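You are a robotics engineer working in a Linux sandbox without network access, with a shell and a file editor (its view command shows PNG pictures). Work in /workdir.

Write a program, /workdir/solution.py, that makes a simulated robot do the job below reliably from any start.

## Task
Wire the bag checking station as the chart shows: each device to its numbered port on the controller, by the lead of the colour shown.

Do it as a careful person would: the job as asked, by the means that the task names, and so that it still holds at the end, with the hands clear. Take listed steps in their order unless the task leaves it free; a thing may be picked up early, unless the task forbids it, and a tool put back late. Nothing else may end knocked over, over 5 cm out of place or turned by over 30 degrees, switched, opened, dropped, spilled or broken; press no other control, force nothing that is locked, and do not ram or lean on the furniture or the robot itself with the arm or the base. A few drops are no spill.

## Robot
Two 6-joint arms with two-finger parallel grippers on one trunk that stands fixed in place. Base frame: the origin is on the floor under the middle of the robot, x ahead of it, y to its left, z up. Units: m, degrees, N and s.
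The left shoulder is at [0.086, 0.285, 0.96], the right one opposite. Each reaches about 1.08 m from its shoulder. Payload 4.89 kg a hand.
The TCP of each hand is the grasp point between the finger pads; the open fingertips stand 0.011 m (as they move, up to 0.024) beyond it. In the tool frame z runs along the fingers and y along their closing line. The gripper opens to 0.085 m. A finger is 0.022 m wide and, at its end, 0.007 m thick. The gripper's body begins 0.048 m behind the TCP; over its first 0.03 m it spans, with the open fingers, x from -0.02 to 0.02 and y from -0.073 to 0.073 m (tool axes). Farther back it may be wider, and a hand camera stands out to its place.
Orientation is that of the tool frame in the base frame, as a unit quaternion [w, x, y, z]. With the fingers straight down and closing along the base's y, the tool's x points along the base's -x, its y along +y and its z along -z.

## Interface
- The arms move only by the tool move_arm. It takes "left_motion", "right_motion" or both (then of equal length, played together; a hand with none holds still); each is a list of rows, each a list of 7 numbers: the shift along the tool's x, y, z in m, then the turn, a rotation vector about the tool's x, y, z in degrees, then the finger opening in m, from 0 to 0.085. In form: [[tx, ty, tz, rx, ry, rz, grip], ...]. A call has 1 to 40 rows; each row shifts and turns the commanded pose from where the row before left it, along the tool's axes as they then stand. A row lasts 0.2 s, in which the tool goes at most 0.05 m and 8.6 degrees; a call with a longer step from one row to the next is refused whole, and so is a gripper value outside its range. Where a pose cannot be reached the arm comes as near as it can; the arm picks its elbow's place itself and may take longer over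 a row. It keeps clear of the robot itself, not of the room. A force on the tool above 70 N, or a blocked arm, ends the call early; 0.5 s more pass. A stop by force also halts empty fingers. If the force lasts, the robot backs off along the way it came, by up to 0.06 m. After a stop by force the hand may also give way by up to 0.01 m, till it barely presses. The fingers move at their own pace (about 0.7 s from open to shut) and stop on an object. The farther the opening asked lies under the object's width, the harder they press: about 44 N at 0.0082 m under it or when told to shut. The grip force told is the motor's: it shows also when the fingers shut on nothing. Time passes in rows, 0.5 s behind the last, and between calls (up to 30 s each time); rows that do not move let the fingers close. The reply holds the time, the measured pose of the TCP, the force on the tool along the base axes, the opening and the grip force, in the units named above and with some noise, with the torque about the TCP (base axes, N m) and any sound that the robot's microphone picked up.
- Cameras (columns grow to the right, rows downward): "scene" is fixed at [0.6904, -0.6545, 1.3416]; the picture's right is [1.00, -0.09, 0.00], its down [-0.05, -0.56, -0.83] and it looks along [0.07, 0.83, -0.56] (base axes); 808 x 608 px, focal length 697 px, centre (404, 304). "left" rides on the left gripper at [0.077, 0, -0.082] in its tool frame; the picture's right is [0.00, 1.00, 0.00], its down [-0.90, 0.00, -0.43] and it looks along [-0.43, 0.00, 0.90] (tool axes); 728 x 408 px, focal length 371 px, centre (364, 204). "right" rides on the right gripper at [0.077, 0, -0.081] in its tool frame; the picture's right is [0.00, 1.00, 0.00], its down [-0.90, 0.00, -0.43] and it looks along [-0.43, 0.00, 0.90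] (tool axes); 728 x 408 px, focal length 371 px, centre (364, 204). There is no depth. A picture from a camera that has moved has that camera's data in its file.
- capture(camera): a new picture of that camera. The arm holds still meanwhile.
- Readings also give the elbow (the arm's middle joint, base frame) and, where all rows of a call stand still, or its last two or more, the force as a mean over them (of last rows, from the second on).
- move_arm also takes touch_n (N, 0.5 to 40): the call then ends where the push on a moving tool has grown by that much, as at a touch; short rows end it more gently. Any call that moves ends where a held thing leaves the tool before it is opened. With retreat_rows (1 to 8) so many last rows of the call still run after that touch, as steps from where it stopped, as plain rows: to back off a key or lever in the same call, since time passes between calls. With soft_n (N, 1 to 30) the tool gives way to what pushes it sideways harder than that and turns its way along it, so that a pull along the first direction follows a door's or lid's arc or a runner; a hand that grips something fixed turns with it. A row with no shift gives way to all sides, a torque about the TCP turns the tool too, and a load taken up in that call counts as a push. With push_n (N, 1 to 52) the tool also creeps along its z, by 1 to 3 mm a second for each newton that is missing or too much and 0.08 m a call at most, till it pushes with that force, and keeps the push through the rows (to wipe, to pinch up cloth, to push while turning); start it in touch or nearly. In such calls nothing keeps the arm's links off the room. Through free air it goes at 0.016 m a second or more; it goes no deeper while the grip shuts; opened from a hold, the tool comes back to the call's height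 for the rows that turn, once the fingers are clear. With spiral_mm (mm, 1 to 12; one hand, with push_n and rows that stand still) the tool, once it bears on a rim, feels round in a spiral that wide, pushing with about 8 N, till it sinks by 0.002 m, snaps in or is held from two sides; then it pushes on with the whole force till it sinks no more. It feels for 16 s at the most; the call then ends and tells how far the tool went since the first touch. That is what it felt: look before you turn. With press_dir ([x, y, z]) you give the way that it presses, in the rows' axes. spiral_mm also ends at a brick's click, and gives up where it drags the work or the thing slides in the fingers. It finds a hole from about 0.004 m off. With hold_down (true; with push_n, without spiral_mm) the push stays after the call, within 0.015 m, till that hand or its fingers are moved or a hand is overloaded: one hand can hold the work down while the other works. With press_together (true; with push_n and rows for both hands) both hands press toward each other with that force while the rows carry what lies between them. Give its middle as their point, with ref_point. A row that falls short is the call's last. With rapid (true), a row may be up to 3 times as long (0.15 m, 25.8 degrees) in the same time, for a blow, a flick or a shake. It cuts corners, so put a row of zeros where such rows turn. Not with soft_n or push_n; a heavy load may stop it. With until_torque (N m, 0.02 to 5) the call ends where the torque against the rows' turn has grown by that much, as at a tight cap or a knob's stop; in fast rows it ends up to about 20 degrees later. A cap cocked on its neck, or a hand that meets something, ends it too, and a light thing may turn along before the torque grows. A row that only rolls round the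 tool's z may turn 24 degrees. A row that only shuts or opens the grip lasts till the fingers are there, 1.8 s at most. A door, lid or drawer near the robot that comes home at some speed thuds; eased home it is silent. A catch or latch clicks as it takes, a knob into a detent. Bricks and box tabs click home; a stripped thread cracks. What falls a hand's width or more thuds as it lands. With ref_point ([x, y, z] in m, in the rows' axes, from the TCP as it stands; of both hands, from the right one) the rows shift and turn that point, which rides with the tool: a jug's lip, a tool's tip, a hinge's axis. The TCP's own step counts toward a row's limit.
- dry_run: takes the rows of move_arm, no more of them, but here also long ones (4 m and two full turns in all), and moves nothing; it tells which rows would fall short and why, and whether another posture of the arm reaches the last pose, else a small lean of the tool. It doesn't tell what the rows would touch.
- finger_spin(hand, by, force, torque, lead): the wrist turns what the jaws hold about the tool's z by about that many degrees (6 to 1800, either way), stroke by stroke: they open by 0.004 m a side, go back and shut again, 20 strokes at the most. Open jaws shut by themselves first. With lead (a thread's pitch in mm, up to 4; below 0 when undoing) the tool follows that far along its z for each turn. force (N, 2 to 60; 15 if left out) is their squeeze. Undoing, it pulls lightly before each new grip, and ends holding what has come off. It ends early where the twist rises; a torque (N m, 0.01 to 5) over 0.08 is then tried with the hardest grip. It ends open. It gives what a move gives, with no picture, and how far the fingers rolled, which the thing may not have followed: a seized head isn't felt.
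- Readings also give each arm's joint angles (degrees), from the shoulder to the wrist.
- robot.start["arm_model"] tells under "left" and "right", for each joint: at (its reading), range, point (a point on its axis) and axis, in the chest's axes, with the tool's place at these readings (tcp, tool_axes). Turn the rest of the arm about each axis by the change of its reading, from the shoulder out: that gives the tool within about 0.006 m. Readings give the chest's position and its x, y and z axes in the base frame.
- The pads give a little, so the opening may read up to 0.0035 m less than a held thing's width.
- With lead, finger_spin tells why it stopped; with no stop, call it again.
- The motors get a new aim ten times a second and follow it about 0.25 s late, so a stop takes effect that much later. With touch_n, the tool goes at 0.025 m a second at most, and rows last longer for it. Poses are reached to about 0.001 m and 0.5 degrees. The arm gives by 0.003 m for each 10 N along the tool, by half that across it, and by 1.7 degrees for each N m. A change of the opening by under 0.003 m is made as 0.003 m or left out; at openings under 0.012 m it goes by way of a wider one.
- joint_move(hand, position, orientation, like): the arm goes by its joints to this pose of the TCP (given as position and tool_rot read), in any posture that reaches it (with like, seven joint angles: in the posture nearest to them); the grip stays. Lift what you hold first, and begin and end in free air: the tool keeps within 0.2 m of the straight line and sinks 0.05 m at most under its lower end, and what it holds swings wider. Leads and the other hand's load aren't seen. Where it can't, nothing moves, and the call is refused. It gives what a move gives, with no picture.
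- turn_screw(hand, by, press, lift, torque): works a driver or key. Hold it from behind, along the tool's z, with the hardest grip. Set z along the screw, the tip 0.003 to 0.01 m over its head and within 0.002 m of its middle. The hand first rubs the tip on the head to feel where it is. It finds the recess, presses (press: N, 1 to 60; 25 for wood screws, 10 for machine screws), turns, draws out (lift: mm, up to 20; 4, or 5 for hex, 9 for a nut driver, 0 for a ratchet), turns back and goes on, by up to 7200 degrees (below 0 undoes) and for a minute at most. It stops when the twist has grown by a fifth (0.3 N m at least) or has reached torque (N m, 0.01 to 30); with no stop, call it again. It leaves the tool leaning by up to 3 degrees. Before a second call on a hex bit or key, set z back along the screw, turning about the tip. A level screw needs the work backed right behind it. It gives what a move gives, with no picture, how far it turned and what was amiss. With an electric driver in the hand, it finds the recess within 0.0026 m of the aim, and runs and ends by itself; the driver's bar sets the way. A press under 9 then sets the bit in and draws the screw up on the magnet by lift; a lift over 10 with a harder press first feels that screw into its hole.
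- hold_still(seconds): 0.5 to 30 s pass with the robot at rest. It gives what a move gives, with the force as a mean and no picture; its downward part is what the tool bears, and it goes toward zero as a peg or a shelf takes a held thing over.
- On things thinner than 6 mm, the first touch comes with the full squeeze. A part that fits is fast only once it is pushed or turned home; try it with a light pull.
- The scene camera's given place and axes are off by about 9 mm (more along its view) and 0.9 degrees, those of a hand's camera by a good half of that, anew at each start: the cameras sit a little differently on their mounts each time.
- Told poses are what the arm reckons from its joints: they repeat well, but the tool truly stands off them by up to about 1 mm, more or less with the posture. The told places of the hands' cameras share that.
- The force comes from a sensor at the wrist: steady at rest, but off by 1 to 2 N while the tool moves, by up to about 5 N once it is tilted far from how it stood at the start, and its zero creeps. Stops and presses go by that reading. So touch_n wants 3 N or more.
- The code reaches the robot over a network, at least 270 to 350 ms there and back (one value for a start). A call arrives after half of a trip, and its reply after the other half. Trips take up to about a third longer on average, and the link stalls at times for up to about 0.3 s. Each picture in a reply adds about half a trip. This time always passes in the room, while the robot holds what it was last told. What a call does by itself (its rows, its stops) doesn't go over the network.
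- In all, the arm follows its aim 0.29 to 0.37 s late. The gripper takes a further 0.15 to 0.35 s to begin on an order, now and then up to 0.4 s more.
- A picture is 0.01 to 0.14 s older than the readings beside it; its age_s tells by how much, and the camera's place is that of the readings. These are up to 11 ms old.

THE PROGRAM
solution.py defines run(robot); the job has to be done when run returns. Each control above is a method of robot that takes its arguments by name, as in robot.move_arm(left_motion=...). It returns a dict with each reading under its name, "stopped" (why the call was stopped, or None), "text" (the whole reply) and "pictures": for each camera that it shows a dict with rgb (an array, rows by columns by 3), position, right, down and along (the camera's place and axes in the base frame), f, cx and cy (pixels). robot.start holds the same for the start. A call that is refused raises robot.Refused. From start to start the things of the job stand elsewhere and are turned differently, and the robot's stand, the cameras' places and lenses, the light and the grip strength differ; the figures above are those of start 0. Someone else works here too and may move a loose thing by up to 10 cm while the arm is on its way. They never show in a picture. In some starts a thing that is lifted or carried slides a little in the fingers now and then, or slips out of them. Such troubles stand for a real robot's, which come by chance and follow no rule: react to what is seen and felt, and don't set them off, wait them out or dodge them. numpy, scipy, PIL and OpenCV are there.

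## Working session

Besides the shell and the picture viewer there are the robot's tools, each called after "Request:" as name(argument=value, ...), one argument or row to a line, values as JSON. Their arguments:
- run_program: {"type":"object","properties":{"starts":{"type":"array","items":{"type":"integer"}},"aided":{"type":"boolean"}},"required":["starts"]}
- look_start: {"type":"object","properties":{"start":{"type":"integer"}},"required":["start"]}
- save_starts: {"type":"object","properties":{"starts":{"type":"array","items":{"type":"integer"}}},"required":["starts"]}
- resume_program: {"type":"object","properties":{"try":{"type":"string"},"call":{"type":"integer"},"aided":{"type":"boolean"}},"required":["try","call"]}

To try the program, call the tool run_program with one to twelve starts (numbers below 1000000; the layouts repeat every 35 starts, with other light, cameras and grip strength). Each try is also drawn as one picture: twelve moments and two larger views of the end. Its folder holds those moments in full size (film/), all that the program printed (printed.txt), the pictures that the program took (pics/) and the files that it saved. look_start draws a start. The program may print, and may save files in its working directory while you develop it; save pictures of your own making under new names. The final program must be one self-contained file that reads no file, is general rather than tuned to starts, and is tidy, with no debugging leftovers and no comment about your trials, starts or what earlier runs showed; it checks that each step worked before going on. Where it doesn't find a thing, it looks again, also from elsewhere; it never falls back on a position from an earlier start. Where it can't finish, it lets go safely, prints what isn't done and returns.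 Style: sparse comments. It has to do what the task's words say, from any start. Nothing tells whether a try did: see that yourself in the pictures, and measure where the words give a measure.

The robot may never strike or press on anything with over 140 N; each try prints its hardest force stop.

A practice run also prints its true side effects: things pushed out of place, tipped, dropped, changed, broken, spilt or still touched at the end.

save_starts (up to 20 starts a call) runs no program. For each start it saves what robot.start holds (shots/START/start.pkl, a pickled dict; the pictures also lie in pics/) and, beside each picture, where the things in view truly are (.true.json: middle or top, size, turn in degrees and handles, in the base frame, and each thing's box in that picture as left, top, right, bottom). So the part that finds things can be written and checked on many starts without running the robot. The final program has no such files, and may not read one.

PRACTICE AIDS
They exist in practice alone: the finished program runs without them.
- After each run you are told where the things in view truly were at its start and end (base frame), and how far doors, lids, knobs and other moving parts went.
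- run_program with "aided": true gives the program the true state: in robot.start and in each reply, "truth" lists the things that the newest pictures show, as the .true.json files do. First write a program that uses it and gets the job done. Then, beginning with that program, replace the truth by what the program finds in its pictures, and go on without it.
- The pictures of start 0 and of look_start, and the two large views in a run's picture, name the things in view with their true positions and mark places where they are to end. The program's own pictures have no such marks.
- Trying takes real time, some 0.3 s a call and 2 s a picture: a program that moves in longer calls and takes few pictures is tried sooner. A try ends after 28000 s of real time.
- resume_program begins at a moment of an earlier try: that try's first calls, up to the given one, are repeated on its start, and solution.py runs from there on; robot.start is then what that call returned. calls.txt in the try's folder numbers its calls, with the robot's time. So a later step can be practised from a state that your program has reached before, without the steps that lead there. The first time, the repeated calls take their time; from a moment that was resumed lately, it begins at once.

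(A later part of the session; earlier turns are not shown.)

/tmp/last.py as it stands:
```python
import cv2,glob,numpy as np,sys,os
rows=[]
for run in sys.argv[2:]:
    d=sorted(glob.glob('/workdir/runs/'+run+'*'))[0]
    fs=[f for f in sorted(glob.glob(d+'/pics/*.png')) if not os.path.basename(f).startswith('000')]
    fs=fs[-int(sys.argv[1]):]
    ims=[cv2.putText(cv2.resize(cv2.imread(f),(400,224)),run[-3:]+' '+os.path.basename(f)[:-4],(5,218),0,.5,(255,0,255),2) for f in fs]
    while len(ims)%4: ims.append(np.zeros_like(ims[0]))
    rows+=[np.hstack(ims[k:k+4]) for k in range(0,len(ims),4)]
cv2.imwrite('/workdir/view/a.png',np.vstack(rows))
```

Request:
run_program(
  starts=[730,735,736,737,738,739,740,741,742,743,744,745],
)

```text
start 730: the program ran to its end; ended at 835 s after 358 calls; force stops 0; side effects: none; picture: runs/084_start730/film.png
truly, at the start (base frame, m): blue lead middle [0.697, 0.268, 0.743]; blue plug middle [0.661, 0.136, 0.747], turned 174.0 degrees; blue plug middle [0.709, 0.131, 0.747], turned 174.0 degrees; yellow lead middle [0.68, -0.13, 0.743]; yellow plug middle [0.667, 0.035, 0.747], turned -4.0 degrees; yellow plug middle [0.715, 0.031, 0.747], turned -4.0 degrees; red lead middle [0.836, 0.374, 0.743]; red plug middle [0.83, 0.229, 0.747], turned 156.0 degrees; red plug middle [0.874, 0.209, 0.747], turned 157.0 degrees; green lead middle [0.845, -0.188, 0.743]; green plug middle [0.796, -0.063, 0.747], turned 17.0 degrees; green plug middle [0.842, -0.049, 0.747], turned 17.0 degrees
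truly, at the end (base frame, m): blue lead middle [0.751, 0.249, 0.757]; blue plug middle [0.872, 0.185, 0.778], turned -90.0 degrees; blue plug middle [0.872, 0.315, 0.778], turned -89.0 degrees; yellow lead middle [0.74, -0.051, 0.756]; yellow plug middle [0.871, 0.135, 0.778], turned -90.0 degrees; yellow plug middle [0.87, -0.235, 0.778], turned -90.0 degrees; red lead middle [0.77, 0.281, 0.756]; red plug middle [0.871, 0.085, 0.778], turned -91.0 degrees; red plug middle [0.87, 0.455, 0.779], turned -90.0 degrees; green lead middle [0.743, -0.022, 0.757]; green plug middle [0.872, 0.034, 0.778], turned -88.0 degrees; green plug middle [0.872, -0.095, 0.778], turned -90.0 degrees
yellow lead: the fingers did not get the plug

start 735: the program ran to its end; ended at 746 s after 312 calls; force stops 0; side effects: none; picture: runs/084_start735/film.png
truly, at the start (base frame, m): blue lead middle [0.76, 0.264, 0.743]; blue plug middle [0.68, 0.153, 0.747], turned 154.0 degrees; blue plug middle [0.723, 0.132, 0.747], turned 154.0 degrees; yellow lead middle [0.667, -0.148, 0.743]; yellow plug middle [0.681, 0.017, 0.747], turned -11.0 degrees; yellow plug middle [0.696, 0.01, 0.747], turned -3.0 degrees; red lead middle [0.846, 0.398, 0.743]; red plug middle [0.8, 0.25, 0.747], turned 155.0 degrees; red plug middle [0.843, 0.23, 0.747], turned 155.0 degrees; green lead middle [0.743, -0.09, 0.744]; green plug middle [0.823, 0.031, 0.747], turned -38.0 degrees; green plug middle [0.842, -0.011, 0.747], turned -34.0 degrees
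truly, at the end (base frame, m): blue lead middle [0.741, 0.254, 0.761]; blue plug middle [0.872, 0.185, 0.779], turned -90.0 degrees; blue plug middle [0.872, 0.315, 0.778], turned -90.0 degrees; yellow lead middle [0.74, -0.052, 0.756]; yellow plug middle [0.87, 0.135, 0.778], turned -89.0 degrees; yellow plug middle [0.87, -0.235, 0.778], turned -90.0 degrees; red lead middle [0.736, 0.269, 0.756]; red plug middle [0.87, 0.086, 0.778], turned -92.0 degrees; red plug middle [0.87, 0.455, 0.778], turned -90.0 degrees; green lead middle [0.742, -0.023, 0.759]; green plug middle [0.872, 0.035, 0.778], turned -90.0 degrees; green plug middle [0.872, -0.095, 0.778], turned -90.0 degrees

start 736: the program ran to its end; ended at 648 s after 283 calls; force stops 0; side effects: none; picture: runs/084_start736/film.png
truly, at the start (base frame, m): blue lead middle [0.627, 0.333, 0.743]; blue plug middle [0.634, 0.196, 0.747], turned -167.0 degrees; blue plug middle [0.681, 0.207, 0.747], turned -167.0 degrees; yellow lead middle [0.671, -0.067, 0.743]; yellow plug middle [0.662, 0.098, 0.747], turned -5.0 degrees; yellow plug middle [0.709, 0.094, 0.747], turned -5.0 degrees; red lead middle [0.717, 0.294, 0.743]; red plug middle [0.758, 0.134, 0.747], turned -157.0 degrees; red plug middle [0.803, 0.153, 0.747], turned -157.0 degrees; green lead middle [0.849, -0.069, 0.743]; green plug middle [0.806, 0.057, 0.747], turned 16.0 degrees; green plug middle [0.852, 0.07, 0.747], turned 16.0 degrees
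truly, at the end (base frame, m): blue lead middle [0.742, 0.26, 0.76]; blue plug middle [0.872, 0.185, 0.778], turned -90.0 degrees; blue plug middle [0.872, 0.315, 0.778], turned -90.0 degrees; yellow lead middle [0.739, -0.051, 0.759]; yellow plug middle [0.871, 0.135, 0.778], turned -90.0 degrees; yellow plug middle [0.87, -0.235, 0.779], turned -90.0 degrees; red lead middle [0.741, 0.269, 0.756]; red plug middle [0.871, 0.085, 0.778], turned -91.0 degrees; red plug middle [0.871, 0.455, 0.778], turned -90.0 degrees; green lead middle [0.742, -0.028, 0.757]; green plug middle [0.872, 0.034, 0.778], turned -87.0 degrees; green plug middle [0.872, -0.095, 0.778], turned -90.0 degrees

start 737: the program ran to its end; ended at 780 s after 320 calls; force stops 0; side effects: none; picture: runs/084_start737/film.png
truly, at the start (base frame, m): blue lead middle [0.605, 0.404, 0.741]; blue plug middle [0.658, 0.278, 0.747], turned -147.0 degrees; blue plug middle [0.698, 0.304, 0.747], turned -147.0 degrees; yellow lead middle [0.772, -0.052, 0.744]; yellow plug middle [0.672, 0.079, 0.747], turned 21.0 degrees; yellow plug middle [0.715, 0.102, 0.747], turned 25.0 degrees; red lead middle [0.824, 0.344, 0.743]; red plug middle [0.795, 0.182, 0.747], turned 178.0 degrees; red plug middle [0.843, 0.18, 0.747], turned 178.0 degrees; green lead middle [0.749, -0.097, 0.744]; green plug middle [0.782, 0.031, 0.747], turned -25.0 degrees; green plug middle [0.84, 0.012, 0.747], turned -36.0 degrees
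truly, at the end (base frame, m): blue lead middle [0.741, 0.308, 0.759]; blue plug middle [0.872, 0.235, 0.778], turned -90.0 degrees; blue plug middle [0.872, 0.365, 0.778], turned -90.0 degrees; yellow lead middle [0.809, 0.022, 0.772]; yellow plug middle [0.87, 0.184, 0.778], turned -88.0 degrees; yellow plug middle [0.869, -0.183, 0.778], turned -96.0 degrees; red lead middle [0.74, 0.319, 0.755]; red plug middle [0.87, 0.135, 0.778], turned -90.0 degrees; red plug middle [0.87, 0.505, 0.778], turned -89.0 degrees; green lead middle [0.741, 0.023, 0.757]; green plug middle [0.871, 0.084, 0.778], turned -86.0 degrees; green plug middle [0.871, -0.045, 0.778], turned -90.0 degrees; cracked wheel middle [0.771, -0.59, 0.824], turned -90.0 degrees
green lead: a move was stopped: stopped in row 2 (right hand): the force on the tool changed by as much as was asked; the commanded pose now lies on the row's line, as far along as the tool got

start 738: the program ran to its end; ended at 631 s after 279 calls; force stops 0; side effects: none; picture: runs/084_start738/film.png
truly, at the start (base frame, m): blue lead middle [0.614, 0.34, 0.743]; blue plug middle [0.634, 0.204, 0.747], turned -161.0 degrees; blue plug middle [0.68, 0.22, 0.747], turned -161.0 degrees; yellow lead middle [0.685, -0.136, 0.743]; yellow plug middle [0.662, 0.028, 0.747], turned -1.0 degrees; yellow plug middle [0.71, 0.027, 0.747], turned -1.0 degrees; red lead middle [0.729, 0.386, 0.743]; red plug middle [0.804, 0.239, 0.747], turned -145.0 degrees; red plug middle [0.843, 0.267, 0.747], turned -145.0 degrees; green lead middle [0.857, 0.008, 0.743]; green plug middle [0.812, 0.123, 0.747], turned 30.0 degrees; green plug middle [0.854, 0.148, 0.747], turned 30.0 degrees
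truly, at the end (base frame, m): blue lead middle [0.741, 0.301, 0.761]; blue plug middle [0.872, 0.235, 0.778], turned -90.0 degrees; blue plug middle [0.872, 0.365, 0.778], turned -90.0 degrees; yellow lead middle [0.739, 0.003, 0.755]; yellow plug middle [0.87, 0.185, 0.779], turned -91.0 degrees; red lead middle [0.763, 0.32, 0.765]; red plug middle [0.87, 0.135, 0.778], turned -90.0 degrees; green lead middle [0.825, -0.072, 0.779]; green plug middle [0.872, 0.084, 0.778], turned -86.0 degrees; green plug middle [0.871, -0.047, 0.778], turned -83.0 degrees; cracked wheel middle [0.771, -0.59, 0.824], turned -90.0 degrees

start 739: the program ran to its end; ended at 793 s after 339 calls; force stops 0; side effects: none; picture: runs/084_start739/film.png
truly, at the start (base frame, m): blue lead middle [0.703, 0.305, 0.743]; blue plug middle [0.668, 0.173, 0.747], turned 175.0 degrees; blue plug middle [0.715, 0.169, 0.747], turned 175.0 degrees; yellow lead middle [0.591, -0.116, 0.717]; yellow plug middle [0.634, 0.038, 0.747], turned 154.0 degrees; yellow plug middle [0.677, 0.013, 0.747], turned -33.0 degrees; red lead middle [0.823, 0.284, 0.743]; red plug middle [0.777, 0.126, 0.747], turned 172.0 degrees; red plug middle [0.824, 0.119, 0.747], turned 172.0 degrees; green lead middle [0.813, -0.136, 0.743]; green plug middle [0.778, -0.003, 0.747], turned 5.0 degrees; green plug middle [0.826, 0.001, 0.747], turned 5.0 degrees
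truly, at the end (base frame, m): blue lead middle [0.741, 0.252, 0.758]; blue plug middle [0.872, 0.185, 0.777], turned -90.0 degrees; blue plug middle [0.871, 0.315, 0.778], turned -90.0 degrees; yellow lead middle [0.739, -0.047, 0.762]; yellow plug middle [0.87, 0.135, 0.778], turned 83.0 degrees; yellow plug middle [0.871, -0.235, 0.778], turned -90.0 degrees; red lead middle [0.781, 0.298, 0.759]; red plug middle [0.87, 0.085, 0.778], turned -91.0 degrees; red plug middle [0.87, 0.455, 0.778], turned -90.0 degrees; green lead middle [0.742, -0.043, 0.761]; green plug middle [0.871, 0.035, 0.778], turned -89.0 degrees; green plug middle [0.872, -0.095, 0.778], turned -90.0 degrees

start 740: the program ran to its end; ended at 881 s after 387 calls; force stops 0; side effects: none; picture: runs/084_start740/film.png
truly, at the start (base frame, m): blue lead middle [0.706, 0.308, 0.743]; blue plug middle [0.688, 0.172, 0.747], turned -178.0 degrees; blue plug middle [0.736, 0.174, 0.747], turned -178.0 degrees; yellow lead middle [0.682, -0.139, 0.743]; yellow plug middle [0.653, 0.024, 0.747], turned 2.0 degrees; yellow plug middle [0.701, 0.025, 0.747], turned 2.0 degrees; red lead middle [0.813, 0.29, 0.743]; red plug middle [0.797, 0.126, 0.747], turned -177.0 degrees; red plug middle [0.845, 0.128, 0.747], turned -177.0 degrees; green lead middle [0.79, -0.09, 0.743]; green plug middle [0.816, 0.044, 0.747], turned -21.0 degrees; green plug middle [0.861, 0.027, 0.747], turned -21.0 degrees
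truly, at the end (base frame, m): blue lead middle [0.742, 0.26, 0.76]; blue plug middle [0.872, 0.185, 0.778], turned -90.0 degrees; blue plug middle [0.872, 0.315, 0.778], turned -90.0 degrees; yellow lead middle [0.739, -0.052, 0.758]; yellow plug middle [0.87, 0.135, 0.779], turned -89.0 degrees; yellow plug middle [0.87, -0.235, 0.778], turned -90.0 degrees; red lead middle [0.74, 0.267, 0.756]; red plug middle [0.87, 0.085, 0.778], turned -90.0 degrees; green lead middle [0.741, -0.025, 0.759]; green plug middle [0.872, 0.035, 0.778], turned -90.0 degrees; green plug middle [0.872, -0.094, 0.778], turned -93.0 degrees
blue lead: a move was stopped: stopped in row 3 (left hand): the held thing left the tool; the commanded pose is now the measured one
blue lead: a move was stopped: stopped in row 2 (left hand): the held thing left the tool; the commanded pose is now the measured one
yellow lead: a move was stopped: stopped in row 5 (right hand): the force on the tool changed by as much as was asked; the commanded pose now lies on the row's line, as far along as the tool got

start 741: the program ran to its end; ended at 921 s after 393 calls; force stops 0; side effects: none; picture: runs/084_start741/film.png
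truly, at the start (base frame, m): blue lead middle [0.776, 0.292, 0.743]; blue plug middle [0.696, 0.18, 0.747], turned 154.0 degrees; blue plug middle [0.739, 0.159, 0.747], turned 154.0 degrees; yellow lead middle [0.598, -0.078, 0.731]; yellow plug middle [0.656, 0.075, 0.747], turned -33.0 degrees; yellow plug middle [0.698, 0.049, 0.747], turned -32.0 degrees; red lead middle [0.86, 0.343, 0.743]; red plug middle [0.827, 0.202, 0.747], turned 144.0 degrees; red plug middle [0.866, 0.174, 0.747], turned 145.0 degrees; green lead middle [0.849, -0.176, 0.743]; green plug middle [0.816, -0.045, 0.747], turned 6.0 degrees; green plug middle [0.864, -0.039, 0.747], turned 6.0 degrees; new wheel middle [0.905, -0.415, 0.752], turned -90.0 degrees
truly, at the end (base frame, m): blue lead middle [0.749, 0.259, 0.758]; blue plug middle [0.872, 0.185, 0.778], turned -90.0 degrees; blue plug middle [0.872, 0.315, 0.778], turned -89.0 degrees; yellow lead middle [0.739, -0.052, 0.76]; yellow plug middle [0.871, 0.135, 0.779], turned -88.0 degrees; yellow plug middle [0.87, -0.235, 0.778], turned -89.0 degrees; red lead middle [0.778, 0.272, 0.763]; red plug middle [0.87, 0.455, 0.779], turned -90.0 degrees; red plug middle [0.871, 0.086, 0.778], turned -92.0 degrees; green lead middle [0.741, -0.027, 0.758]; green plug middle [0.872, 0.034, 0.778], turned -87.0 degrees; green plug middle [0.872, -0.095, 0.778], turned -90.0 degrees; cracked wheel middle [0.771, -0.64, 0.824], turned -90.0 degrees
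red lead: the fingers came down on something

start 742: the program ran to its end; ended at 629 s after 280 calls; force stops 0; side effects: none; picture: runs/084_start742/film.png
truly, at the start (base frame, m): blue lead middle [0.629, 0.309, 0.743]; blue plug middle [0.695, 0.189, 0.747], turned -141.0 degrees; blue plug middle [0.732, 0.219, 0.747], turned -141.0 degrees; yellow lead middle [0.65, -0.157, 0.743]; yellow plug middle [0.656, 0.008, 0.747], turned -11.0 degrees; yellow plug middle [0.703, -0.001, 0.747], turned -11.0 degrees; red lead middle [0.786, 0.415, 0.743]; red plug middle [0.783, 0.25, 0.747], turned -173.0 degrees; red plug middle [0.831, 0.256, 0.747], turned -173.0 degrees; green lead middle [0.809, -0.153, 0.743]; green plug middle [0.754, -0.028, 0.747], turned 14.0 degrees; green plug middle [0.801, -0.017, 0.747], turned 14.0 degrees
truly, at the end (base frame, m): blue lead middle [0.742, 0.26, 0.759]; blue plug middle [0.872, 0.185, 0.778], turned -90.0 degrees; blue plug middle [0.873, 0.315, 0.778], turned -90.0 degrees; yellow lead middle [0.74, -0.049, 0.756]; yellow plug middle [0.871, 0.135, 0.778], turned -90.0 degrees; yellow plug middle [0.87, -0.235, 0.778], turned -90.0 degrees; red lead middle [0.74, 0.269, 0.757]; red plug middle [0.871, 0.085, 0.778], turned -90.0 degrees; red plug middle [0.871, 0.455, 0.778], turned -90.0 degrees; green lead middle [0.742, -0.043, 0.758]; green plug middle [0.871, 0.035, 0.778], turned -89.0 degrees; green plug middle [0.872, -0.095, 0.778], turned -90.0 degrees

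start 743: the program ran to its end; ended at 836 s after 362 calls; force stops 0; side effects: none; picture: runs/084_start743/film.png
truly, at the start (base frame, m): blue lead middle [0.76, 0.204, 0.743]; blue plug middle [0.673, 0.098, 0.747], turned 150.0 degrees; blue plug middle [0.715, 0.074, 0.747], turned 150.0 degrees; yellow lead middle [0.62, -0.153, 0.741]; yellow plug middle [0.679, 0.001, 0.747], turned -30.0 degrees; yellow plug middle [0.721, -0.023, 0.747], turned -30.0 degrees; red lead middle [0.833, 0.346, 0.743]; red plug middle [0.771, 0.202, 0.747], turned 154.0 degrees; red plug middle [0.814, 0.181, 0.747], turned 154.0 degrees; green lead middle [0.844, -0.176, 0.743]; green plug middle [0.786, -0.059, 0.747], turned 27.0 degrees; green plug middle [0.828, -0.037, 0.747], turned 27.0 degrees
truly, at the end (base frame, m): blue lead middle [0.742, 0.25, 0.758]; blue plug middle [0.872, 0.185, 0.778], turned -90.0 degrees; blue plug middle [0.871, 0.315, 0.778], turned -89.0 degrees; yellow lead middle [0.74, -0.049, 0.757]; yellow plug middle [0.871, 0.135, 0.778], turned -89.0 degrees; yellow plug middle [0.871, -0.235, 0.778], turned -90.0 degrees; red lead middle [0.777, 0.28, 0.763]; red plug middle [0.871, 0.455, 0.778], turned -90.0 degrees; red plug middle [0.871, 0.085, 0.778], turned -91.0 degrees; green lead middle [0.742, -0.026, 0.757]; green plug middle [0.872, 0.035, 0.778], turned -90.0 degrees; green plug middle [0.872, -0.095, 0.778], turned -90.0 degrees
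green lead: the fingers came down on something

start 744: the program ran to its end; ended at 668 s after 279 calls; force stops 0; side effects: none; picture: runs/084_start744/film.png
truly, at the start (base frame, m): blue lead middle [0.682, 0.39, 0.743]; blue plug middle [0.691, 0.253, 0.747], turned -166.0 degrees; blue plug middle [0.738, 0.265, 0.747], turned -166.0 degrees; yellow lead middle [0.663, -0.071, 0.743]; yellow plug middle [0.637, 0.092, 0.747], turned 1.0 degrees; yellow plug middle [0.685, 0.093, 0.747], turned 1.0 degrees; red lead middle [0.827, 0.35, 0.743]; red plug middle [0.808, 0.186, 0.747], turned -178.0 degrees; red plug middle [0.856, 0.187, 0.747], turned -178.0 degrees; green lead middle [0.832, -0.139, 0.743]; green plug middle [0.764, -0.023, 0.747], turned 24.0 degrees; green plug middle [0.808, -0.003, 0.747], turned 24.0 degrees
truly, at the end (base frame, m): blue lead middle [0.741, 0.244, 0.758]; blue plug middle [0.872, 0.185, 0.778], turned -90.0 degrees; blue plug middle [0.872, 0.315, 0.778], turned -90.0 degrees; yellow lead middle [0.738, -0.049, 0.758]; yellow plug middle [0.87, 0.135, 0.778], turned -90.0 degrees; yellow plug middle [0.87, -0.235, 0.778], turned -91.0 degrees; red lead middle [0.739, 0.272, 0.757]; red plug middle [0.871, 0.085, 0.778], turned -91.0 degrees; red plug middle [0.871, 0.455, 0.778], turned -90.0 degrees; green lead middle [0.741, -0.036, 0.758]; green plug middle [0.872, 0.035, 0.778], turned -90.0 degrees; green plug middle [0.872, -0.095, 0.778], turned -90.0 degrees

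start 745: the program ran to its end; ended at 782 s after 338 calls; force stops 0; side effects: none; picture: runs/084_start745/film.png
truly, at the start (base frame, m): blue lead middle [0.629, 0.313, 0.743]; blue plug middle [0.686, 0.188, 0.747], turned -145.0 degrees; blue plug middle [0.725, 0.216, 0.747], turned -145.0 degrees; yellow lead middle [0.758, -0.085, 0.743]; yellow plug middle [0.676, 0.057, 0.747], turned 23.0 degrees; yellow plug middle [0.719, 0.076, 0.747], turned 15.0 degrees; red lead middle [0.838, 0.34, 0.743]; red plug middle [0.812, 0.185, 0.747], turned 165.0 degrees; red plug middle [0.858, 0.172, 0.747], turned 165.0 degrees; green lead middle [0.805, -0.083, 0.745]; green plug middle [0.773, 0.049, 0.747], turned 3.0 degrees; green plug middle [0.815, 0.053, 0.747], turned 4.0 degrees
truly, at the end (base frame, m): blue lead middle [0.741, 0.258, 0.759]; blue plug middle [0.871, 0.185, 0.778], turned -90.0 degrees; blue plug middle [0.872, 0.315, 0.778], turned -90.0 degrees; yellow lead middle [0.744, -0.049, 0.759]; yellow plug middle [0.87, 0.135, 0.779], turned -90.0 degrees; yellow plug middle [0.871, -0.235, 0.778], turned -90.0 degrees; red lead middle [0.741, 0.263, 0.757]; red plug middle [0.87, 0.085, 0.778], turned -91.0 degrees; red plug middle [0.871, 0.455, 0.778], turned -90.0 degrees; green lead middle [0.742, -0.031, 0.758]; green plug middle [0.872, 0.035, 0.778], turned -90.0 degrees; green plug middle [0.872, -0.095, 0.778], turned -90.0 degrees
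green lead: the arm has no room for its way
```

```bash
cd /workdir; python /tmp/last.py 12 084_start738; cp view/a.png view/b.png; python /tmp/last.py 12 084_start740; cp view/a.png view/c.png; python /tmp/last.py 4 084_start737; python - <<'E'
import cv2,numpy as np
cv2.imwrite('/workdir/view/b.png',np.vstack([cv2.imread('/workdir/view/b.png'),cv2.imread('/workdir/view/a.png')]))
E
grep -c "Not done" runs/084*/printed.txt
```

```text
runs/084_start730/printed.txt:0
runs/084_start735/printed.txt:0
runs/084_start736/printed.txt:0
runs/084_start737/printed.txt:0
runs/084_start738/printed.txt:0
runs/084_start739/printed.txt:0
runs/084_start740/printed.txt:0
runs/084_start741/printed.txt:0
runs/084_start742/printed.txt:0
runs/084_start743/printed.txt:0
runs/084_start744/printed.txt:0
runs/084_start745/printed.txt:0
```

View /workdir/view/b.png

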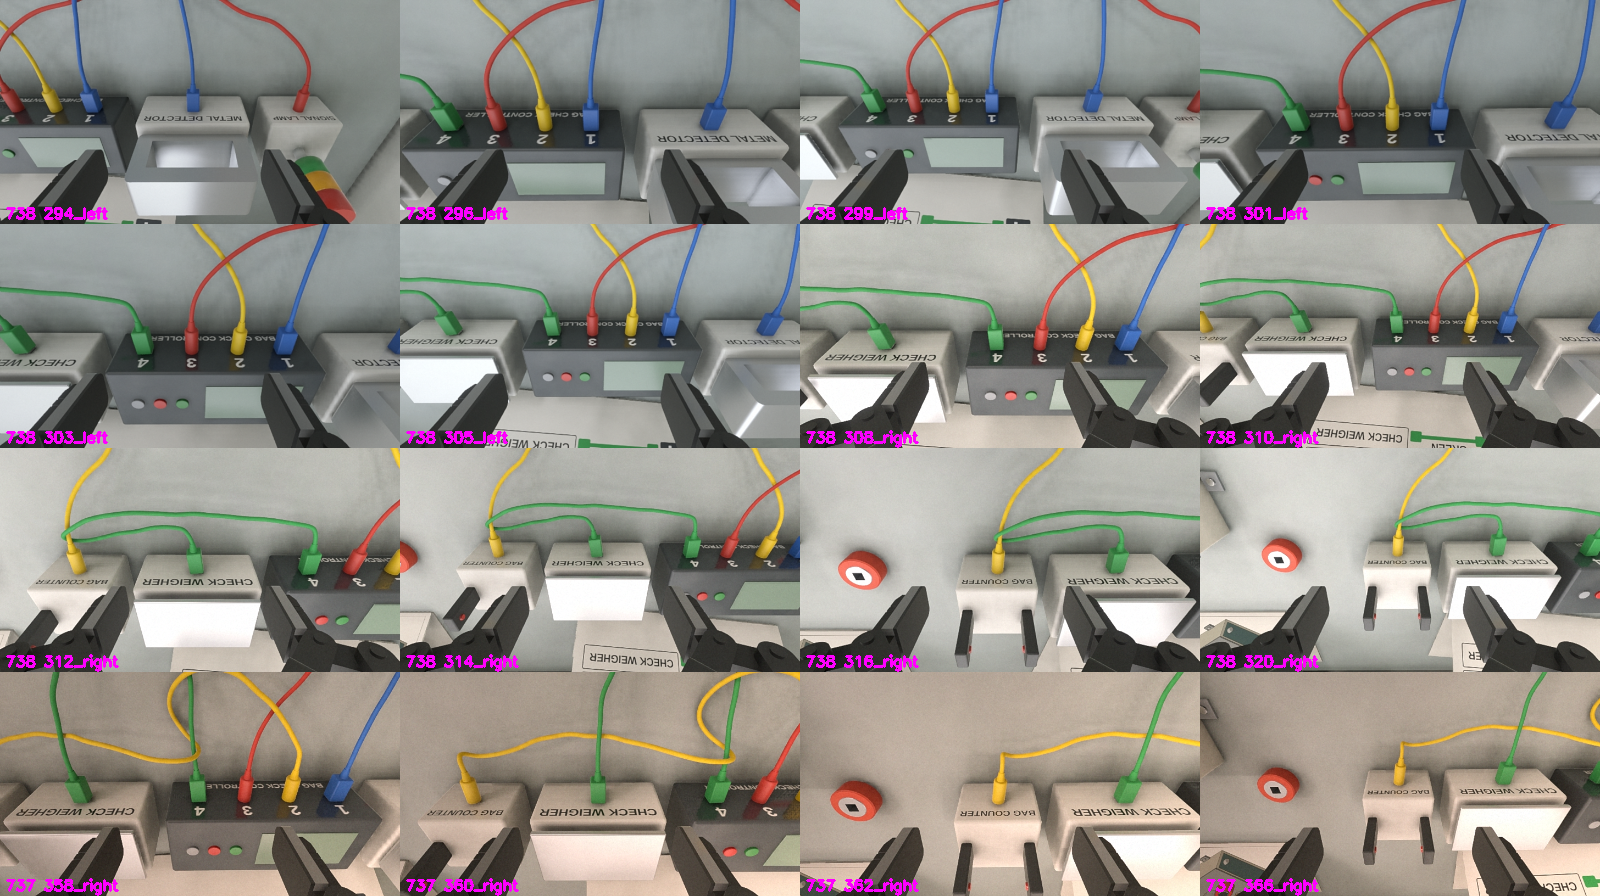

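View /workdir/view/c.png

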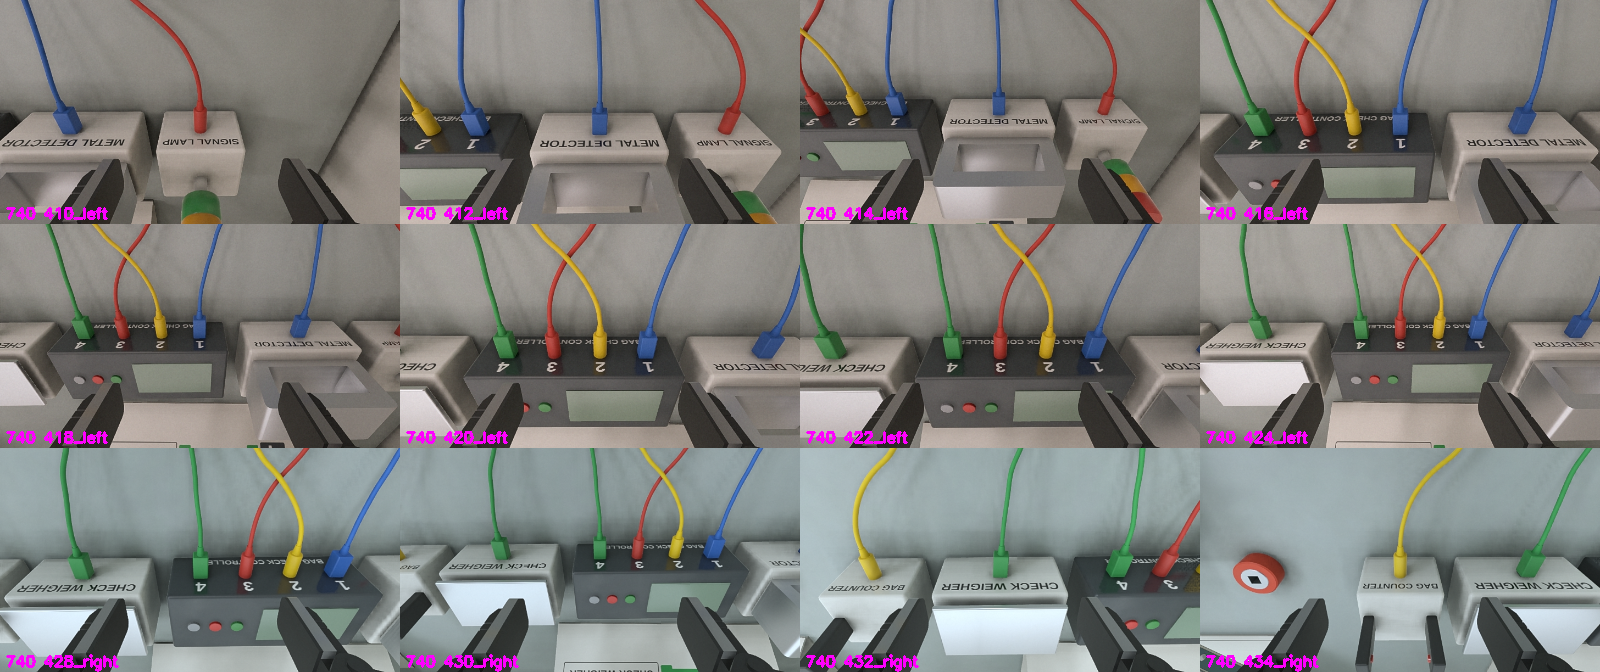

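Request:
run_program(
  starts=[746,747,748,749,750,751,752,753,754,755,756,757],
)

```text
start 746: the program ran to its end; ended at 846 s after 350 calls; force stops 0; side effects: none; picture: runs/085_start746/film.png
truly, at the start (base frame, m): blue lead middle [0.635, 0.366, 0.743]; blue plug middle [0.65, 0.229, 0.747], turned -164.0 degrees; blue plug middle [0.696, 0.243, 0.747], turned -164.0 degrees; yellow lead middle [0.762, -0.134, 0.743]; yellow plug middle [0.668, 0.002, 0.747], turned 26.0 degrees; yellow plug middle [0.712, 0.023, 0.747], turned 26.0 degrees; red lead middle [0.734, 0.373, 0.743]; red plug middle [0.759, 0.21, 0.747], turned -163.0 degrees; red plug middle [0.805, 0.224, 0.747], turned -163.0 degrees; green lead middle [0.836, -0.055, 0.743]; green plug middle [0.786, 0.073, 0.747], turned 11.0 degrees; green plug middle [0.833, 0.082, 0.747], turned 11.0 degrees
truly, at the end (base frame, m): blue lead middle [0.742, 0.263, 0.759]; blue plug middle [0.872, 0.185, 0.778], turned -90.0 degrees; blue plug middle [0.872, 0.315, 0.778], turned -90.0 degrees; yellow lead middle [0.744, -0.048, 0.757]; yellow plug middle [0.87, 0.134, 0.777], turned -89.0 degrees; yellow plug middle [0.87, -0.235, 0.778], turned -91.0 degrees; red lead middle [0.74, 0.268, 0.755]; red plug middle [0.87, 0.086, 0.778], turned -93.0 degrees; red plug middle [0.87, 0.455, 0.778], turned -89.0 degrees; green lead middle [0.741, -0.034, 0.758]; green plug middle [0.872, 0.035, 0.778], turned -90.0 degrees; green plug middle [0.871, -0.095, 0.778], turned -90.0 degrees
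blue lead: the fingers came down on something

start 747: the program ran to its end; ended at 615 s after 273 calls; force stops 0; side effects: none; picture: runs/085_start747/film.png
truly, at the start (base frame, m): blue lead middle [0.659, 0.264, 0.743]; blue plug middle [0.633, 0.13, 0.747], turned 179.0 degrees; blue plug middle [0.681, 0.129, 0.747], turned 179.0 degrees; yellow lead middle [0.641, -0.188, 0.743]; yellow plug middle [0.651, -0.023, 0.747], turned -12.0 degrees; yellow plug middle [0.698, -0.033, 0.747], turned -12.0 degrees; red lead middle [0.814, 0.323, 0.743]; red plug middle [0.759, 0.167, 0.747], turned 169.0 degrees; red plug middle [0.806, 0.158, 0.747], turned 169.0 degrees; green lead middle [0.834, -0.054, 0.743]; green plug middle [0.777, 0.069, 0.747], turned 18.0 degrees; green plug middle [0.822, 0.084, 0.747], turned 18.0 degrees
truly, at the end (base frame, m): blue lead middle [0.741, 0.252, 0.759]; blue plug middle [0.872, 0.185, 0.778], turned -90.0 degrees; blue plug middle [0.872, 0.315, 0.778], turned -90.0 degrees; yellow lead middle [0.739, -0.048, 0.758]; yellow plug middle [0.871, 0.135, 0.779], turned -89.0 degrees; yellow plug middle [0.871, -0.234, 0.778], turned -92.0 degrees; red lead middle [0.773, 0.286, 0.764]; red plug middle [0.871, 0.085, 0.778], turned 90.0 degrees; red plug middle [0.87, 0.455, 0.779], turned -89.0 degrees; green lead middle [0.826, -0.122, 0.778]; green plug middle [0.872, 0.034, 0.778], turned -86.0 degrees; green plug middle [0.871, -0.097, 0.778], turned -82.0 degrees

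start 748: the program ran to its end; ended at 746 s after 299 calls; force stops 0; side effects: none; picture: runs/085_start748/film.png
truly, at the start (base frame, m): blue lead middle [0.658, 0.264, 0.743]; blue plug middle [0.635, 0.129, 0.747], turned -180.0 degrees; blue plug middle [0.683, 0.13, 0.747], turned -180.0 degrees; yellow lead middle [0.673, -0.158, 0.743]; yellow plug middle [0.652, 0.006, 0.747], turned -1.0 degrees; yellow plug middle [0.7, 0.005, 0.747], turned -1.0 degrees; red lead middle [0.822, 0.386, 0.743]; red plug middle [0.811, 0.221, 0.747], turned -175.0 degrees; red plug middle [0.859, 0.225, 0.747], turned -175.0 degrees; green lead middle [0.859, -0.097, 0.743]; green plug middle [0.818, 0.019, 0.747], turned 31.0 degrees; green plug middle [0.859, 0.043, 0.747], turned 31.0 degrees
truly, at the end (base frame, m): blue lead middle [0.743, 0.256, 0.756]; blue plug middle [0.871, 0.185, 0.778], turned -90.0 degrees; blue plug middle [0.871, 0.315, 0.778], turned -90.0 degrees; yellow lead middle [0.745, -0.049, 0.755]; yellow plug middle [0.87, 0.135, 0.778], turned -90.0 degrees; yellow plug middle [0.87, -0.235, 0.779], turned -90.0 degrees; red lead middle [0.739, 0.272, 0.755]; red plug middle [0.87, 0.085, 0.778], turned -91.0 degrees; red plug middle [0.87, 0.455, 0.778], turned -90.0 degrees; green lead middle [0.748, -0.056, 0.757]; green plug middle [0.872, 0.034, 0.778], turned -89.0 degrees; green plug middle [0.872, -0.096, 0.778], turned -87.0 degrees

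start 749: the program ran to its end; ended at 803 s after 338 calls; force stops 0; side effects: none; picture: runs/085_start749/film.png
truly, at the start (base frame, m): blue lead middle [0.74, 0.445, 0.743]; blue plug middle [0.661, 0.334, 0.747], turned 155.0 degrees; blue plug middle [0.704, 0.313, 0.747], turned 155.0 degrees; yellow lead middle [0.772, -0.046, 0.743]; yellow plug middle [0.68, 0.094, 0.747], turned 28.0 degrees; yellow plug middle [0.712, 0.102, 0.747], turned 25.0 degrees; red lead middle [0.83, 0.463, 0.743]; red plug middle [0.763, 0.312, 0.747], turned 164.0 degrees; red plug middle [0.81, 0.299, 0.747], turned 164.0 degrees; green lead middle [0.826, -0.031, 0.744]; green plug middle [0.818, 0.105, 0.747], turned -2.0 degrees; green plug middle [0.861, 0.102, 0.747], turned -7.0 degrees
truly, at the end (base frame, m): blue lead middle [0.748, 0.348, 0.76]; blue plug middle [0.872, 0.285, 0.777], turned -90.0 degrees; blue plug middle [0.872, 0.415, 0.778], turned -90.0 degrees; yellow lead middle [0.764, 0.041, 0.768]; yellow plug middle [0.87, 0.234, 0.778], turned -87.0 degrees; yellow plug middle [0.869, -0.134, 0.778], turned -93.0 degrees; red lead middle [0.787, 0.392, 0.763]; red plug middle [0.871, 0.185, 0.778], turned 90.0 degrees; red plug middle [0.871, 0.555, 0.778], turned -90.0 degrees; green lead middle [0.763, 0.047, 0.766]; green plug middle [0.872, 0.005, 0.778], turned -91.0 degrees; green plug middle [0.872, 0.135, 0.778], turned -90.0 degrees; cracked wheel middle [0.771, -0.54, 0.824], turned -90.0 degrees
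green lead: the fingers did not get the cord

start 750: the program ran to its end; ended at 655 s after 292 calls; force stops 0; side effects: none; picture: runs/085_start750/film.png
truly, at the start (base frame, m): blue lead middle [0.708, 0.307, 0.745]; blue plug middle [0.664, 0.188, 0.747], turned 179.0 degrees; blue plug middle [0.711, 0.161, 0.747], turned 176.0 degrees; yellow lead middle [0.753, -0.165, 0.743]; yellow plug middle [0.677, -0.018, 0.747], turned 18.0 degrees; yellow plug middle [0.72, -0.003, 0.747], turned 19.0 degrees; red lead middle [0.726, 0.376, 0.743]; red plug middle [0.792, 0.221, 0.747], turned -150.0 degrees; red plug middle [0.807, 0.24, 0.747], turned -159.0 degrees; green lead middle [0.768, -0.014, 0.744]; green plug middle [0.811, 0.122, 0.747], turned -27.0 degrees; green plug middle [0.85, 0.087, 0.747], turned -24.0 degrees
truly, at the end (base frame, m): blue lead middle [0.755, 0.267, 0.756]; blue plug middle [0.872, 0.186, 0.778], turned -92.0 degrees; blue plug middle [0.872, 0.315, 0.778], turned -89.0 degrees; yellow lead middle [0.74, -0.043, 0.758]; yellow plug middle [0.87, 0.135, 0.778], turned -91.0 degrees; yellow plug middle [0.87, -0.235, 0.779], turned -92.0 degrees; red lead middle [0.782, 0.278, 0.764]; red plug middle [0.87, 0.086, 0.778], turned -93.0 degrees; red plug middle [0.87, 0.455, 0.778], turned -90.0 degrees; green lead middle [0.742, -0.042, 0.759]; green plug middle [0.871, 0.035, 0.778], turned -89.0 degrees; green plug middle [0.872, -0.095, 0.778], turned -90.0 degrees

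start 751: the program ran to its end; ended at 715 s after 312 calls; force stops 0; side effects: none; picture: runs/085_start751/film.png
truly, at the start (base frame, m): blue lead middle [0.65, 0.364, 0.743]; blue plug middle [0.69, 0.233, 0.747], turned -153.0 degrees; blue plug middle [0.732, 0.255, 0.747], turned -153.0 degrees; yellow lead middle [0.748, -0.199, 0.743]; yellow plug middle [0.688, -0.045, 0.747], turned 13.0 degrees; yellow plug middle [0.735, -0.034, 0.747], turned 13.0 degrees; red lead middle [0.771, 0.286, 0.743]; red plug middle [0.782, 0.122, 0.747], turned -168.0 degrees; red plug middle [0.829, 0.132, 0.747], turned -168.0 degrees; green lead middle [0.845, -0.169, 0.743]; green plug middle [0.789, -0.05, 0.747], turned 26.0 degrees; green plug middle [0.833, -0.03, 0.747], turned 26.0 degrees; new wheel middle [0.905, -0.415, 0.752], turned -90.0 degrees
truly, at the end (base frame, m): blue lead middle [0.742, 0.257, 0.758]; blue plug middle [0.872, 0.185, 0.778], turned -90.0 degrees; blue plug middle [0.872, 0.315, 0.778], turned -90.0 degrees; yellow lead middle [0.739, -0.05, 0.755]; yellow plug middle [0.87, 0.135, 0.778], turned -89.0 degrees; yellow plug middle [0.871, -0.235, 0.778], turned -90.0 degrees; red lead middle [0.764, 0.27, 0.764]; red plug middle [0.87, 0.455, 0.778], turned -89.0 degrees; red plug middle [0.871, 0.085, 0.778], turned -91.0 degrees; green lead middle [0.768, -0.049, 0.773]; green plug middle [0.871, -0.094, 0.779], turned -94.0 degrees; green plug middle [0.872, 0.034, 0.778], turned -87.0 degrees
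green lead: a move was stopped: stopped in row 8 (right hand): the force on the tool changed by as much as was asked; the commanded pose now lies on the row's line, as far along as the tool got

start 752: the program ran to its end; ended at 719 s after 304 calls; force stops 0; side effects: none; picture: runs/085_start752/film.png
truly, at the start (base frame, m): blue lead middle [0.688, 0.257, 0.743]; blue plug middle [0.709, 0.122, 0.747], turned -161.0 degrees; blue plug middle [0.754, 0.138, 0.747], turned -161.0 degrees; yellow lead middle [0.617, -0.144, 0.74]; yellow plug middle [0.69, 0.004, 0.747], turned -35.0 degrees; yellow plug middle [0.729, -0.023, 0.747], turned -35.0 degrees; red lead middle [0.859, 0.443, 0.743]; red plug middle [0.809, 0.302, 0.747], turned 146.0 degrees; red plug middle [0.849, 0.275, 0.747], turned 146.0 degrees; green lead middle [0.845, -0.047, 0.743]; green plug middle [0.809, 0.083, 0.747], turned 9.0 degrees; green plug middle [0.856, 0.091, 0.747], turned 9.0 degrees
truly, at the end (base frame, m): blue lead middle [0.742, 0.255, 0.758]; blue plug middle [0.873, 0.185, 0.778], turned -90.0 degrees; blue plug middle [0.872, 0.315, 0.778], turned -90.0 degrees; yellow lead middle [0.739, -0.05, 0.755]; yellow plug middle [0.87, 0.135, 0.779], turned -89.0 degrees; yellow plug middle [0.871, -0.235, 0.778], turned -91.0 degrees; red lead middle [0.744, 0.26, 0.758]; red plug middle [0.871, 0.085, 0.778], turned -90.0 degrees; red plug middle [0.871, 0.455, 0.778], turned -89.0 degrees; green lead middle [0.749, -0.066, 0.76]; green plug middle [0.872, 0.034, 0.778], turned -87.0 degrees; green plug middle [0.872, -0.095, 0.778], turned -89.0 degrees

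start 753: the program ran to its end; ended at 857 s after 360 calls; force stops 0; side effects: none; picture: runs/085_start753/film.png
truly, at the start (base frame, m): blue lead middle [0.685, 0.255, 0.743]; blue plug middle [0.696, 0.119, 0.747], turned -166.0 degrees; blue plug middle [0.742, 0.131, 0.747], turned -166.0 degrees; yellow lead middle [0.732, -0.211, 0.743]; yellow plug middle [0.734, -0.046, 0.747], turned -9.0 degrees; yellow plug middle [0.782, -0.053, 0.747], turned -9.0 degrees; red lead middle [0.831, 0.438, 0.743]; red plug middle [0.801, 0.284, 0.747], turned 163.0 degrees; red plug middle [0.847, 0.27, 0.747], turned 163.0 degrees; green lead middle [0.797, -0.121, 0.744]; green plug middle [0.818, 0.018, 0.747], turned -35.0 degrees; green plug middle [0.857, -0.01, 0.747], turned -35.0 degrees
truly, at the end (base frame, m): blue lead middle [0.742, 0.259, 0.758]; blue plug middle [0.871, 0.185, 0.778], turned -90.0 degrees; blue plug middle [0.872, 0.315, 0.778], turned -90.0 degrees; yellow lead middle [0.74, -0.049, 0.754]; yellow plug middle [0.871, 0.135, 0.778], turned -90.0 degrees; yellow plug middle [0.87, -0.235, 0.778], turned -90.0 degrees; red lead middle [0.74, 0.261, 0.758]; red plug middle [0.871, 0.085, 0.778], turned -91.0 degrees; red plug middle [0.87, 0.455, 0.778], turned -89.0 degrees; green lead middle [0.752, -0.034, 0.758]; green plug middle [0.872, -0.095, 0.778], turned -90.0 degrees; green plug middle [0.872, 0.035, 0.778], turned -90.0 degrees
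yellow lead: there is no room to take the plug
blue lead: the fingers came down on something

start 754: the program ran to its end; ended at 775 s after 341 calls; force stops 0; side effects: none; picture: runs/085_start754/film.png
truly, at the start (base frame, m): blue lead middle [0.829, 0.317, 0.743]; blue plug middle [0.807, 0.182, 0.747], turned -179.0 degrees; blue plug middle [0.855, 0.182, 0.747], turned -179.0 degrees; yellow lead middle [0.708, -0.06, 0.743]; yellow plug middle [0.649, 0.105, 0.747], turned 17.0 degrees; yellow plug middle [0.695, 0.091, 0.747], turned 19.0 degrees; red lead middle [0.824, 0.461, 0.744]; red plug middle [0.79, 0.309, 0.747], turned 161.0 degrees; red plug middle [0.836, 0.293, 0.747], turned 161.0 degrees; green lead middle [0.775, -0.022, 0.743]; green plug middle [0.748, 0.112, 0.747], turned 2.0 degrees; green plug middle [0.8, 0.113, 0.747], turned -1.0 degrees
truly, at the end (base frame, m): blue lead middle [0.741, 0.303, 0.759]; blue plug middle [0.871, 0.235, 0.778], turned -90.0 degrees; blue plug middle [0.872, 0.365, 0.778], turned -90.0 degrees; yellow lead middle [0.739, 0.001, 0.76]; yellow plug middle [0.871, 0.185, 0.778], turned -90.0 degrees; yellow plug middle [0.87, -0.185, 0.778], turned -90.0 degrees; red lead middle [0.769, 0.321, 0.76]; red plug middle [0.871, 0.505, 0.778], turned -89.0 degrees; red plug middle [0.871, 0.135, 0.778], turned -91.0 degrees; green lead middle [0.741, 0.018, 0.758]; green plug middle [0.872, 0.085, 0.779], turned -90.0 degrees; green plug middle [0.871, -0.044, 0.778], turned -94.0 degrees; cracked wheel middle [0.771, -0.59, 0.824], turned -90.0 degrees
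yellow lead: a move was stopped: stopped in row 5 (right hand): the force on the tool changed by as much as was asked; the commanded pose now lies on the row's line, as far along as the tool got

start 755: the program ran to its end; ended at 775 s after 331 calls; force stops 0; side effects: none; picture: runs/085_start755/film.png
truly, at the start (base frame, m): blue lead middle [0.761, 0.28, 0.743]; blue plug middle [0.709, 0.153, 0.747], turned 168.0 degrees; blue plug middle [0.756, 0.143, 0.747], turned 168.0 degrees; yellow lead middle [0.734, -0.109, 0.743]; yellow plug middle [0.649, 0.035, 0.747], turned 25.0 degrees; yellow plug middle [0.695, 0.048, 0.747], turned 14.0 degrees; red lead middle [0.837, 0.357, 0.744]; red plug middle [0.816, 0.198, 0.747], turned 176.0 degrees; red plug middle [0.864, 0.194, 0.747], turned 176.0 degrees; green lead middle [0.826, -0.112, 0.743]; green plug middle [0.772, 0.011, 0.747], turned 16.0 degrees; green plug middle [0.805, 0.023, 0.747], turned 13.0 degrees
truly, at the end (base frame, m): blue lead middle [0.742, 0.258, 0.758]; blue plug middle [0.872, 0.185, 0.778], turned -90.0 degrees; blue plug middle [0.871, 0.315, 0.778], turned -91.0 degrees; yellow lead middle [0.739, -0.049, 0.756]; yellow plug middle [0.87, 0.135, 0.778], turned -90.0 degrees; yellow plug middle [0.87, -0.235, 0.778], turned -90.0 degrees; red lead middle [0.736, 0.264, 0.759]; red plug middle [0.871, 0.085, 0.778], turned -90.0 degrees; red plug middle [0.871, 0.455, 0.778], turned -89.0 degrees; green lead middle [0.751, -0.032, 0.758]; green plug middle [0.872, -0.095, 0.778], turned -90.0 degrees; green plug middle [0.872, 0.035, 0.778], turned -89.0 degrees

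start 756: the program ran to its end; ended at 730 s after 302 calls; force stops 0; side effects: none; picture: runs/085_start756/film.png
truly, at the start (base frame, m): blue lead middle [0.666, 0.301, 0.743]; blue plug middle [0.658, 0.164, 0.747], turned -174.0 degrees; blue plug middle [0.705, 0.17, 0.747], turned -174.0 degrees; yellow lead middle [0.717, -0.085, 0.743]; yellow plug middle [0.66, 0.071, 0.747], turned 12.0 degrees; yellow plug middle [0.707, 0.08, 0.747], turned 12.0 degrees; red lead middle [0.743, 0.341, 0.743]; red plug middle [0.794, 0.184, 0.747], turned -153.0 degrees; red plug middle [0.837, 0.206, 0.747], turned -153.0 degrees; green lead middle [0.839, -0.021, 0.743]; green plug middle [0.779, 0.099, 0.747], turned 22.0 degrees; green plug middle [0.823, 0.117, 0.747], turned 22.0 degrees
truly, at the end (base frame, m): blue lead middle [0.74, 0.252, 0.761]; blue plug middle [0.871, 0.185, 0.778], turned -90.0 degrees; blue plug middle [0.872, 0.315, 0.778], turned -90.0 degrees; yellow lead middle [0.739, -0.051, 0.757]; yellow plug middle [0.87, 0.135, 0.779], turned -89.0 degrees; yellow plug middle [0.871, -0.235, 0.778], turned -90.0 degrees; red lead middle [0.762, 0.271, 0.765]; red plug middle [0.871, 0.455, 0.778], turned -89.0 degrees; red plug middle [0.871, 0.085, 0.778], turned -90.0 degrees; green lead middle [0.741, -0.025, 0.758]; green plug middle [0.872, 0.034, 0.778], turned -87.0 degrees; green plug middle [0.872, -0.095, 0.778], turned -90.0 degrees; cracked wheel middle [0.771, -0.64, 0.824], turned -90.0 degrees

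start 757: the program ran to its end; ended at 733 s after 313 calls; force stops 0; side effects: none; picture: runs/085_start757/film.png
truly, at the start (base frame, m): blue lead middle [0.673, 0.271, 0.743]; blue plug middle [0.655, 0.136, 0.747], turned -177.0 degrees; blue plug middle [0.703, 0.138, 0.747], turned -177.0 degrees; yellow lead middle [0.654, -0.119, 0.744]; yellow plug middle [0.633, 0.044, 0.747], turned 0.0 degrees; yellow plug middle [0.678, 0.044, 0.747], turned -5.0 degrees; red lead middle [0.857, 0.33, 0.743]; red plug middle [0.819, 0.181, 0.747], turned 157.0 degrees; red plug middle [0.863, 0.162, 0.747], turned 157.0 degrees; green lead middle [0.71, -0.115, 0.743]; green plug middle [0.768, 0.007, 0.747], turned -33.0 degrees; green plug middle [0.807, -0.017, 0.747], turned -35.0 degrees
truly, at the end (base frame, m): blue lead middle [0.742, 0.259, 0.758]; blue plug middle [0.873, 0.185, 0.778], turned -90.0 degrees; blue plug middle [0.872, 0.315, 0.778], turned -90.0 degrees; yellow lead middle [0.739, -0.049, 0.757]; yellow plug middle [0.87, 0.135, 0.777], turned -92.0 degrees; yellow plug middle [0.87, -0.235, 0.778], turned -91.0 degrees; red lead middle [0.741, 0.261, 0.757]; red plug middle [0.87, 0.085, 0.778], turned -91.0 degrees; red plug middle [0.869, 0.455, 0.778], turned -89.0 degrees; green lead middle [0.742, -0.041, 0.758]; green plug middle [0.872, 0.035, 0.778], turned -90.0 degrees; green plug middle [0.872, -0.095, 0.778], turned -90.0 degrees
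blue lead: the fingers came down on something
```

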